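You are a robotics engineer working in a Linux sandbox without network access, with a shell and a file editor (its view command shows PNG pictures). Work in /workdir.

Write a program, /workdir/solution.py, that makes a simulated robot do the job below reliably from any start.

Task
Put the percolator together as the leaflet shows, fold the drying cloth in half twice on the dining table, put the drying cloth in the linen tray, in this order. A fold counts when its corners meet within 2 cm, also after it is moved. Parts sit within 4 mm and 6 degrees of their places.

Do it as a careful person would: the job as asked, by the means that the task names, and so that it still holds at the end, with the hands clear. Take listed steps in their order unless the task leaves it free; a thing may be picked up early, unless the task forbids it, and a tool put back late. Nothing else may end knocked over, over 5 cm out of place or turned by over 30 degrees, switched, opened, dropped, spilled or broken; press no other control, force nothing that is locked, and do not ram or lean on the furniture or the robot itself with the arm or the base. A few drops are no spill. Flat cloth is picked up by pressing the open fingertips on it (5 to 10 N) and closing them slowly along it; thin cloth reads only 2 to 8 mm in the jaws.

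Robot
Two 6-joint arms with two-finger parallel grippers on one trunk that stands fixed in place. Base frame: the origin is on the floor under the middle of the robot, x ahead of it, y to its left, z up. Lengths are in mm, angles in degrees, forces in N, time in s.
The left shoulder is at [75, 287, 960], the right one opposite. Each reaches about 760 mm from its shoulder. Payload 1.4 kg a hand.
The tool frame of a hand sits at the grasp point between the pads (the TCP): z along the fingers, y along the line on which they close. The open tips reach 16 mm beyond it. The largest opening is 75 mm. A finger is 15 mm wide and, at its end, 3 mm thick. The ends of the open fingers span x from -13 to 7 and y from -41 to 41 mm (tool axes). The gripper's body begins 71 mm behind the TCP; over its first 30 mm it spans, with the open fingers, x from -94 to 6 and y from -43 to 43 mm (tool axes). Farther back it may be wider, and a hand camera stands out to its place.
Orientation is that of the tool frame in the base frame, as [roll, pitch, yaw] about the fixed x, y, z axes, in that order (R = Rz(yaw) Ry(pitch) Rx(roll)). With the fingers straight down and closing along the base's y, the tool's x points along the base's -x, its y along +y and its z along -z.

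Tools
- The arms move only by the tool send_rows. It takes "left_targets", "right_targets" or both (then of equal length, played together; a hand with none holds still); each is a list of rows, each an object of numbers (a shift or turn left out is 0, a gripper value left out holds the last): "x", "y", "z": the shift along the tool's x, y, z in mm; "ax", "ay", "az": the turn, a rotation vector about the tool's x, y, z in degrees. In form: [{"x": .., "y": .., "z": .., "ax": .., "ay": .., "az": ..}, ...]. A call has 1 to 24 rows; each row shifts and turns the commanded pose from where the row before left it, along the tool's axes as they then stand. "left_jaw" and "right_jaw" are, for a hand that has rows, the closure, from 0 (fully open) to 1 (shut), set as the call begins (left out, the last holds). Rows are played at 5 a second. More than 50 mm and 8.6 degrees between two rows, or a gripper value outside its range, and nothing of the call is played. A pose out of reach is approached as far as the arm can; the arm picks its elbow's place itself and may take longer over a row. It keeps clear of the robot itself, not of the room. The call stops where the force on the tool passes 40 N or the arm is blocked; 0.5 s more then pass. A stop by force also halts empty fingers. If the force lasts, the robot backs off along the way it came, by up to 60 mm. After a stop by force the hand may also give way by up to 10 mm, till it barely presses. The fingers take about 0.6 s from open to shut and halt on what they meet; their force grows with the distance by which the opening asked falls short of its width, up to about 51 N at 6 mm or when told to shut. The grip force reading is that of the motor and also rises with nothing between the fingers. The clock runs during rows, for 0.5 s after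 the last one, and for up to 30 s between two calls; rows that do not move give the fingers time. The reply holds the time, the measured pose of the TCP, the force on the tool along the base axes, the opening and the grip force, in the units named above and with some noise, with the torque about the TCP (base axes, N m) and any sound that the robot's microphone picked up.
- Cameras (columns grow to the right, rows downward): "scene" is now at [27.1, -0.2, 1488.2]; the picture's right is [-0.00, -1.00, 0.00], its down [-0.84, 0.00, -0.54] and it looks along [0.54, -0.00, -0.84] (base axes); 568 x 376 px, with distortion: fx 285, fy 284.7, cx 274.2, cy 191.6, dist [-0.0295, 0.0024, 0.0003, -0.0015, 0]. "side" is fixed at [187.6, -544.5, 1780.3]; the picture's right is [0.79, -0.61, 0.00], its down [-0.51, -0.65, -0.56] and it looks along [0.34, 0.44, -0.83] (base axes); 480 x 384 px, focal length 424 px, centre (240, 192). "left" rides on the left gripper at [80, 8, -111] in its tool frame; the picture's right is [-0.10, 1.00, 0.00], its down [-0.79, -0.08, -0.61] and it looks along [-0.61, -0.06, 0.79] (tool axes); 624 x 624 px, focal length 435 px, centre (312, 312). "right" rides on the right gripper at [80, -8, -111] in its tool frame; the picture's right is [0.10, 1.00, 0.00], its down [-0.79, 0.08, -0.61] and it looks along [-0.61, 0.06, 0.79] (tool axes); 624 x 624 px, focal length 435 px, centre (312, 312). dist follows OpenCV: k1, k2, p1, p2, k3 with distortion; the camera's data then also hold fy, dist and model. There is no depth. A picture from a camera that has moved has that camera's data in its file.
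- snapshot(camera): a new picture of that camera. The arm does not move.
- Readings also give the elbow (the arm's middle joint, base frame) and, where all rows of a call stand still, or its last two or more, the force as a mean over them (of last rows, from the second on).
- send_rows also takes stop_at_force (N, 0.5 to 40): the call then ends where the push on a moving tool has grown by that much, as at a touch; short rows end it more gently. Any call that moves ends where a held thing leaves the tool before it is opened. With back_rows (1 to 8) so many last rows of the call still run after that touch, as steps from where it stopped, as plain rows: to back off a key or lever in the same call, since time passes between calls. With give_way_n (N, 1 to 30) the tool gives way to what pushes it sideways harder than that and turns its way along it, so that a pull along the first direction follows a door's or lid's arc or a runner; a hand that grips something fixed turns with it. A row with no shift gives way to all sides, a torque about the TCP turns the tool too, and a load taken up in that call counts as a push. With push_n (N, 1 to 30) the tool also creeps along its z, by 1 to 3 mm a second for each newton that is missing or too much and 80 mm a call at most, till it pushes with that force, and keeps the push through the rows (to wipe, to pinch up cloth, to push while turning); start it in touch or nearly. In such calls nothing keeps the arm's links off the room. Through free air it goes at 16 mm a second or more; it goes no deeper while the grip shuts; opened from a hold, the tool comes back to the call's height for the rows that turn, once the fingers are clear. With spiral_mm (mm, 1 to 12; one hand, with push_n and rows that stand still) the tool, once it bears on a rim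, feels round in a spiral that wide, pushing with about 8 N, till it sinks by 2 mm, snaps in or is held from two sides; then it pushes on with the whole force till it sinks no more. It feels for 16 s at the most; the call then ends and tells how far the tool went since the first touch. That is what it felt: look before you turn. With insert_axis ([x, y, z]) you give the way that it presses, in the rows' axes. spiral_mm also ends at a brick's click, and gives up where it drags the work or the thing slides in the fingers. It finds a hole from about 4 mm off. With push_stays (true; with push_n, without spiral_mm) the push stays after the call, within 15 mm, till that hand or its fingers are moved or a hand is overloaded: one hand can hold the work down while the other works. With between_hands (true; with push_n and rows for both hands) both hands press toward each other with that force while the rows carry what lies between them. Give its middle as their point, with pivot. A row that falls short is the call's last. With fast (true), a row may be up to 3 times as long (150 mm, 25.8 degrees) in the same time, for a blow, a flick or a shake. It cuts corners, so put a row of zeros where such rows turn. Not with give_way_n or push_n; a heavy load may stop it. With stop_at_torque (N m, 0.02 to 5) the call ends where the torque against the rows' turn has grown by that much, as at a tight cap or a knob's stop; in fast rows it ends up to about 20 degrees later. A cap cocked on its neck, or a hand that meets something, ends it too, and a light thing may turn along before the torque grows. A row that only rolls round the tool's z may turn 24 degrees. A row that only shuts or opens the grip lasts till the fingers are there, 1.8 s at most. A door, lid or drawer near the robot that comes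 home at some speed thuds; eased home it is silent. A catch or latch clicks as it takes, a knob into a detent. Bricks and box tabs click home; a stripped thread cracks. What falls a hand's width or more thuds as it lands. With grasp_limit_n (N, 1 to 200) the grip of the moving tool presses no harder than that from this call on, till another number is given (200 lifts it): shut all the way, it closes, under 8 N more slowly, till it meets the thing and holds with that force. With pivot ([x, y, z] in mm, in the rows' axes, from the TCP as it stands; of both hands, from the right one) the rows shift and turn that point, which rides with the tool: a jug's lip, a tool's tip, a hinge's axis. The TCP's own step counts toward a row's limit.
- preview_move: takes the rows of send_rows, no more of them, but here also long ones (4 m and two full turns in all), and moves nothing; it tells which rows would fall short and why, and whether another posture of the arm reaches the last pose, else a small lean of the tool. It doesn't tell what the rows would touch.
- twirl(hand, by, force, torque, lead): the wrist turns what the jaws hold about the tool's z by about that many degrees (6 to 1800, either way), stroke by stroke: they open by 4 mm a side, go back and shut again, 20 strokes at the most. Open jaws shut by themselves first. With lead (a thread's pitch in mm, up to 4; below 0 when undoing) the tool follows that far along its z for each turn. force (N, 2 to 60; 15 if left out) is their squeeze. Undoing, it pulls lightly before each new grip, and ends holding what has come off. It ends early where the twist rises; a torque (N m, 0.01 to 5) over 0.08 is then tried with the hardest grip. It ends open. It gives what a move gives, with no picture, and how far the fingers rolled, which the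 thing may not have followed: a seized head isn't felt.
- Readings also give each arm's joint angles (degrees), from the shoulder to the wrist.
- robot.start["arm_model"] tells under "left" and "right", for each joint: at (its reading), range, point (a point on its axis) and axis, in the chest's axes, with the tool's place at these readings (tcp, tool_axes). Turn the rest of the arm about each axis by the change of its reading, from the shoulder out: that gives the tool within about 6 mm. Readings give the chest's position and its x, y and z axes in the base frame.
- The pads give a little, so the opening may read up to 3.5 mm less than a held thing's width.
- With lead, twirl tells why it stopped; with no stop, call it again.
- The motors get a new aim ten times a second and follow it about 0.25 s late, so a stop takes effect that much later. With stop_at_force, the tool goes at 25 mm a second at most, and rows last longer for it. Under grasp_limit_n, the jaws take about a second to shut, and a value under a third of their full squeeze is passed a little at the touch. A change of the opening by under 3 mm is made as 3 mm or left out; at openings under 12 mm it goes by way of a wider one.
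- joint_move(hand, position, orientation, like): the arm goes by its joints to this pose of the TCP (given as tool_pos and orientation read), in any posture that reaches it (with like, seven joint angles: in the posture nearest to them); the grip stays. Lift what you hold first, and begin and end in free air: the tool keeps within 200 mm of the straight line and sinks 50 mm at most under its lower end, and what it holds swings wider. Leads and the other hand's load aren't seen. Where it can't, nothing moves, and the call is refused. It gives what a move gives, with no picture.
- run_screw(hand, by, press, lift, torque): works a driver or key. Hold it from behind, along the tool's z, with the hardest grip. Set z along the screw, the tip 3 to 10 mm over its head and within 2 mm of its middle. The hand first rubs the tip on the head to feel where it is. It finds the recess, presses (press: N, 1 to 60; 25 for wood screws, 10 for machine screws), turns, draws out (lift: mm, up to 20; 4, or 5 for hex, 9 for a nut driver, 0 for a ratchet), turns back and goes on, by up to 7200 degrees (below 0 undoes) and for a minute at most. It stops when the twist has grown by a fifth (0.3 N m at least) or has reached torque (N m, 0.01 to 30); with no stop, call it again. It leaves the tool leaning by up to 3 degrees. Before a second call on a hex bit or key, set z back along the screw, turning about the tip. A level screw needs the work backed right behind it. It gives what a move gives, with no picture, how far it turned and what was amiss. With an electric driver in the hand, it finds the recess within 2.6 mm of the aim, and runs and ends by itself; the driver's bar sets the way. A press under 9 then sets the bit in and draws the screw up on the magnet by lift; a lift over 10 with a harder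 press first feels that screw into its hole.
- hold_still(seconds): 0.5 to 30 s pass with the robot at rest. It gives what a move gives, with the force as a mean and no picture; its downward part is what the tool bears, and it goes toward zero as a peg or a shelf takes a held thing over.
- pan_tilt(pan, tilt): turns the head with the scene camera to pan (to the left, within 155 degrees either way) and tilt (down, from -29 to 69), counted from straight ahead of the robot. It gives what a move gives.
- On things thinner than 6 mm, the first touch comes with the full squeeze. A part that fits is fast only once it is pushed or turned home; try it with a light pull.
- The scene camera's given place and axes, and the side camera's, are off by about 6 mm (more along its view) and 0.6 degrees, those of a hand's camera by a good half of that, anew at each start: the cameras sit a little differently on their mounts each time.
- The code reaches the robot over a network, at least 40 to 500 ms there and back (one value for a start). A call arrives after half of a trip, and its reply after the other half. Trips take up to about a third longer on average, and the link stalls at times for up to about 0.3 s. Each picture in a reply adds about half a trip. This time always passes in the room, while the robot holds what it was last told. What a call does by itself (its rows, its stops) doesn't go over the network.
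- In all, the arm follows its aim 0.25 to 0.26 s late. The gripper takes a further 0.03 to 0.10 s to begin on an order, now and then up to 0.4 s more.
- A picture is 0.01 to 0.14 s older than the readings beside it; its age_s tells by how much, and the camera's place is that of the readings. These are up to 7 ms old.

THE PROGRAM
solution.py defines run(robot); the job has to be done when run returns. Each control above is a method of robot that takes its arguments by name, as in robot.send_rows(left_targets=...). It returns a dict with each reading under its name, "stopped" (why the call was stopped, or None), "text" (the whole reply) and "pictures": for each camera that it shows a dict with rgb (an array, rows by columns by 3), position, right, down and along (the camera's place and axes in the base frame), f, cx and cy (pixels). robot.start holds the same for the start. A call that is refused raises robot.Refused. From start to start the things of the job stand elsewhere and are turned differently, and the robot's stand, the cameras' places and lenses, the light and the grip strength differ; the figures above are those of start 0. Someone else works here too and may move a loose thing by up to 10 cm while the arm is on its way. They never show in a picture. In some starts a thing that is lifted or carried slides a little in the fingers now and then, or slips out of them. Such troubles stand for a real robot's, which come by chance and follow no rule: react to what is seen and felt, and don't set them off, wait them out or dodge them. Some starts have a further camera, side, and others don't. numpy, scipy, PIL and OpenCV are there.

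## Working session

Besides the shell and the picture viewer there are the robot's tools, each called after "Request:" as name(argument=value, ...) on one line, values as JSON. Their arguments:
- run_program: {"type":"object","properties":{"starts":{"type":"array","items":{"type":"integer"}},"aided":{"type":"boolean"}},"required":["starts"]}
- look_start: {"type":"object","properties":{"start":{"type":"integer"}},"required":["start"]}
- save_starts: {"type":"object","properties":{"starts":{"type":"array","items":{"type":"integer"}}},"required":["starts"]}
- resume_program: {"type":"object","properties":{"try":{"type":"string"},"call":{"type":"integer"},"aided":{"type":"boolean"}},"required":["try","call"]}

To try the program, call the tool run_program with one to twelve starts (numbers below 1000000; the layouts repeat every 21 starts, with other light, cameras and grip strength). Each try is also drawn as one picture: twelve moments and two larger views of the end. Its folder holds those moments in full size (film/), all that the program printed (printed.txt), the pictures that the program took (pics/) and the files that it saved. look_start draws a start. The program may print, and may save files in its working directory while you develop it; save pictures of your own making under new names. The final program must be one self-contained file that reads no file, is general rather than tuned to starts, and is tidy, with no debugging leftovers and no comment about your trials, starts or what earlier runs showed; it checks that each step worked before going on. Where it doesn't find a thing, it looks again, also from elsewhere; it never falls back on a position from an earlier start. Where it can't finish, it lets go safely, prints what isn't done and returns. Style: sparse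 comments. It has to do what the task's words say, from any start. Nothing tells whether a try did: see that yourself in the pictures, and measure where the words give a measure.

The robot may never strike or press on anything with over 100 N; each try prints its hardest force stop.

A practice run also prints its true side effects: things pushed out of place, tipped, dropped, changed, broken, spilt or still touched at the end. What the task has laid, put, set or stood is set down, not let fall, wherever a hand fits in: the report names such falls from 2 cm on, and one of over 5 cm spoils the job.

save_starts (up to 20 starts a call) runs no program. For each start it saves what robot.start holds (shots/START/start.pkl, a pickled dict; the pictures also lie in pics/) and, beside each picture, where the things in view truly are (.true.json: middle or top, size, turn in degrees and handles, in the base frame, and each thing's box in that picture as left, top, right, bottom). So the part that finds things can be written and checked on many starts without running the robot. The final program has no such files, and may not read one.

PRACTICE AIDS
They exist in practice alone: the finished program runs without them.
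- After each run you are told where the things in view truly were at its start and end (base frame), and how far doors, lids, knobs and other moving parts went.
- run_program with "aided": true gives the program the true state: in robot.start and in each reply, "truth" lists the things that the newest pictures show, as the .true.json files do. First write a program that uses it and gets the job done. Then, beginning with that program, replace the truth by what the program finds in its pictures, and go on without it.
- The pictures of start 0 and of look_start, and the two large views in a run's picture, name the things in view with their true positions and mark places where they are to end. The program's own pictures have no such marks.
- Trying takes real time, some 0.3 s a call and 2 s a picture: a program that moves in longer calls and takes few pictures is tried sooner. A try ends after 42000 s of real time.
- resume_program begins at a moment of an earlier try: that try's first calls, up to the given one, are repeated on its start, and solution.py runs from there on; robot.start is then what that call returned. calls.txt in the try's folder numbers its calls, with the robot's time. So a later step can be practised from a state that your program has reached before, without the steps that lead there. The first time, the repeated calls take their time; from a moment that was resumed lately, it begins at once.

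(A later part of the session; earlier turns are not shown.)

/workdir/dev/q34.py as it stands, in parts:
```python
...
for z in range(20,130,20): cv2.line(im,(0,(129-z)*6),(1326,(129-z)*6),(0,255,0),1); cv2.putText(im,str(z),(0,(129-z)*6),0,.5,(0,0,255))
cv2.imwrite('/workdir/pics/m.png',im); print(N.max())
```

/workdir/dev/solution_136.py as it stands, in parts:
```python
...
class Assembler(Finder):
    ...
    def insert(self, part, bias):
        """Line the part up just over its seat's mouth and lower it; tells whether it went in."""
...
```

View /workdir/runs/136_start210/film.png

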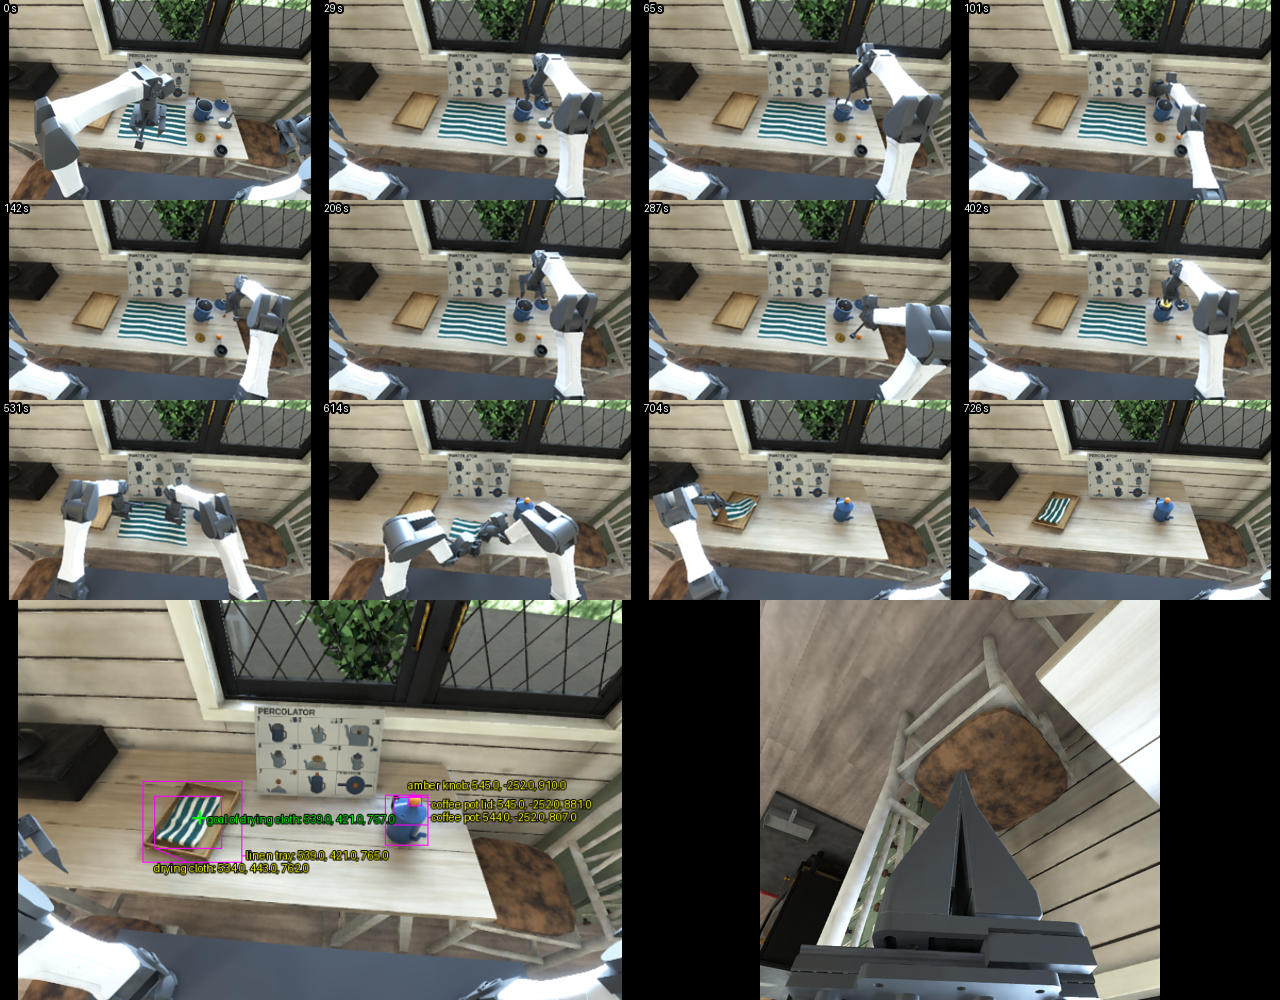

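```bash
cd /workdir && python3 - <<'E'
import cv2,glob,sys,numpy as np
sys.path.insert(0,'dev')
rows=[]
for s in range(208,220):
    f=sorted(glob.glob(f'runs/136_start{s}/film/*.png'))[-1]; im=cv2.imread(f); h,w=im.shape[:2]
    c=cv2.resize(im[int(h*.33):int(h*.75),int(w*.1):int(w*.85)],(640,238),interpolation=cv2.INTER_CUBIC); cv2.putText(c,str(s),(4,20),0,.7,(0,0,255),2); rows.append(c)
cv2.imwrite('pics/m.png',np.vstack([np.hstack(rows[i:i+2]) for i in range(0,12,2)]))
E
for s in runs/136_*; do echo $s $(grep -c Setback $s/printed.txt) $(tail -1 $s/printed.txt); done
```

```text
runs/136_start208 0 Done.
runs/136_start209 0 Done.
runs/136_start210 4 Done.
runs/136_start211 0 Done.
runs/136_start212 0 Done.
runs/136_start213 0 Done.
runs/136_start214 0 Done.
runs/136_start215 0 Done.
runs/136_start216 0 Done.
runs/136_start217 0 Done.
runs/136_start218 0 Done.
runs/136_start219 0 Done.
```

View /workdir/pics/m.png

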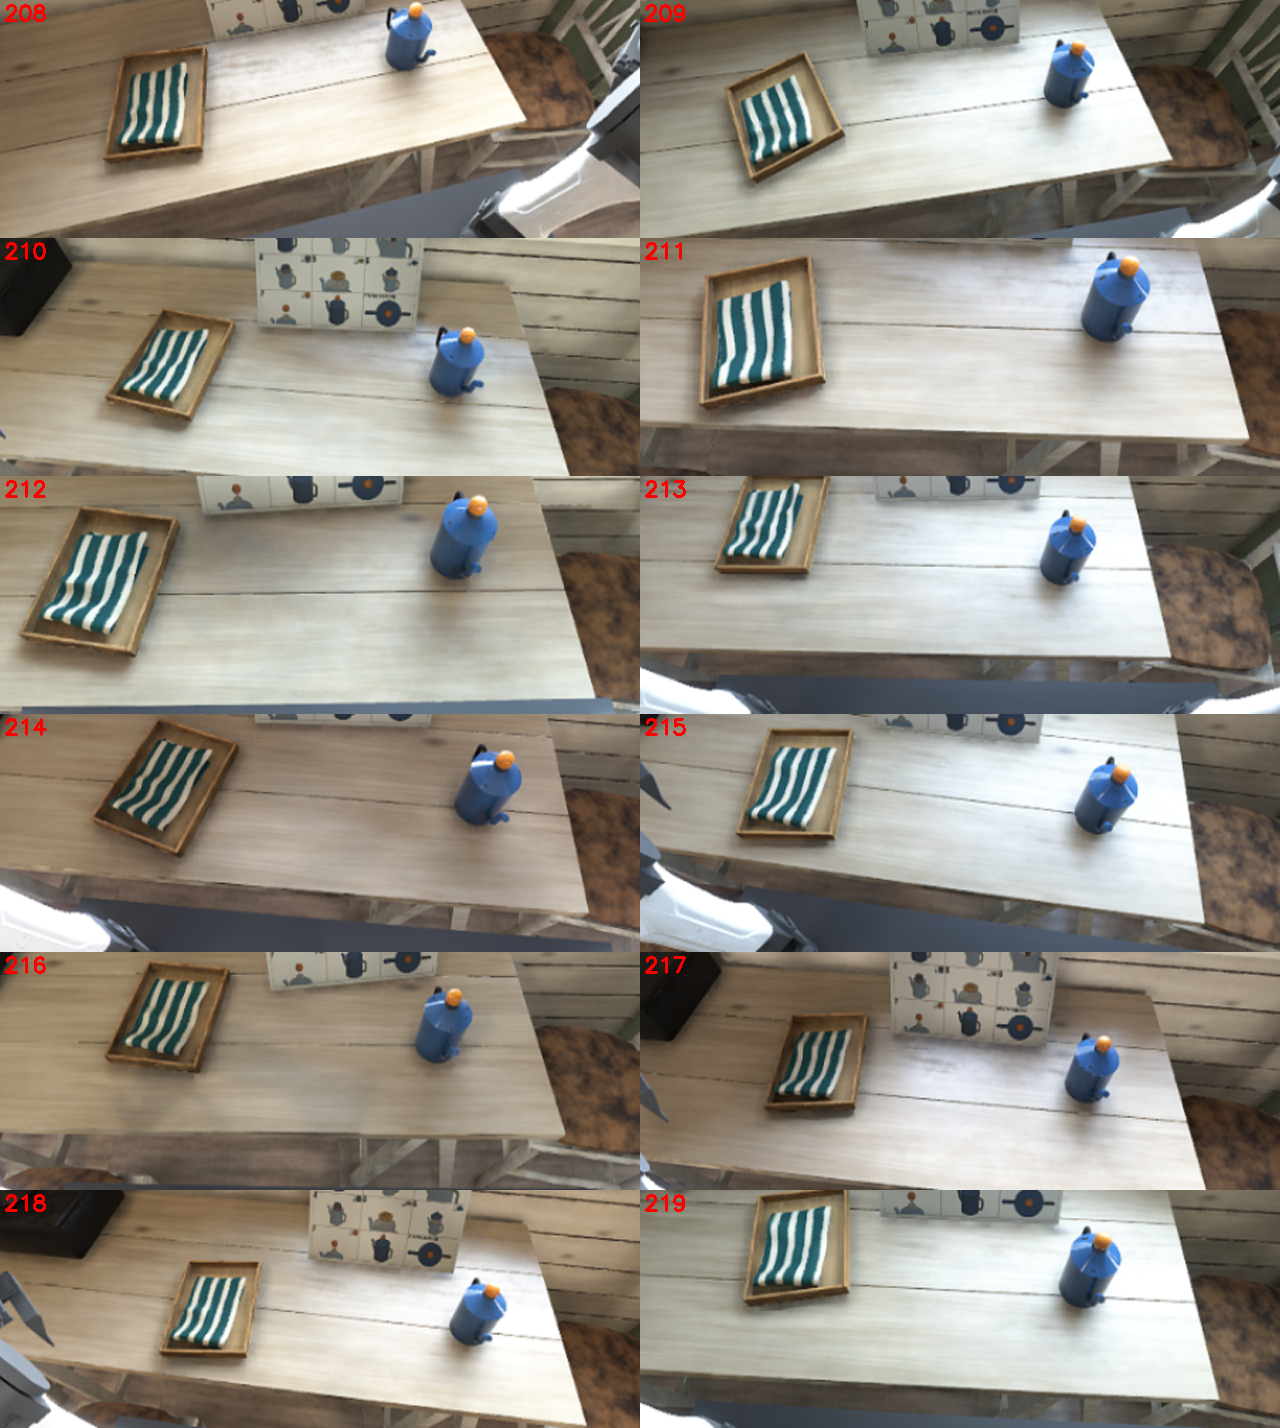

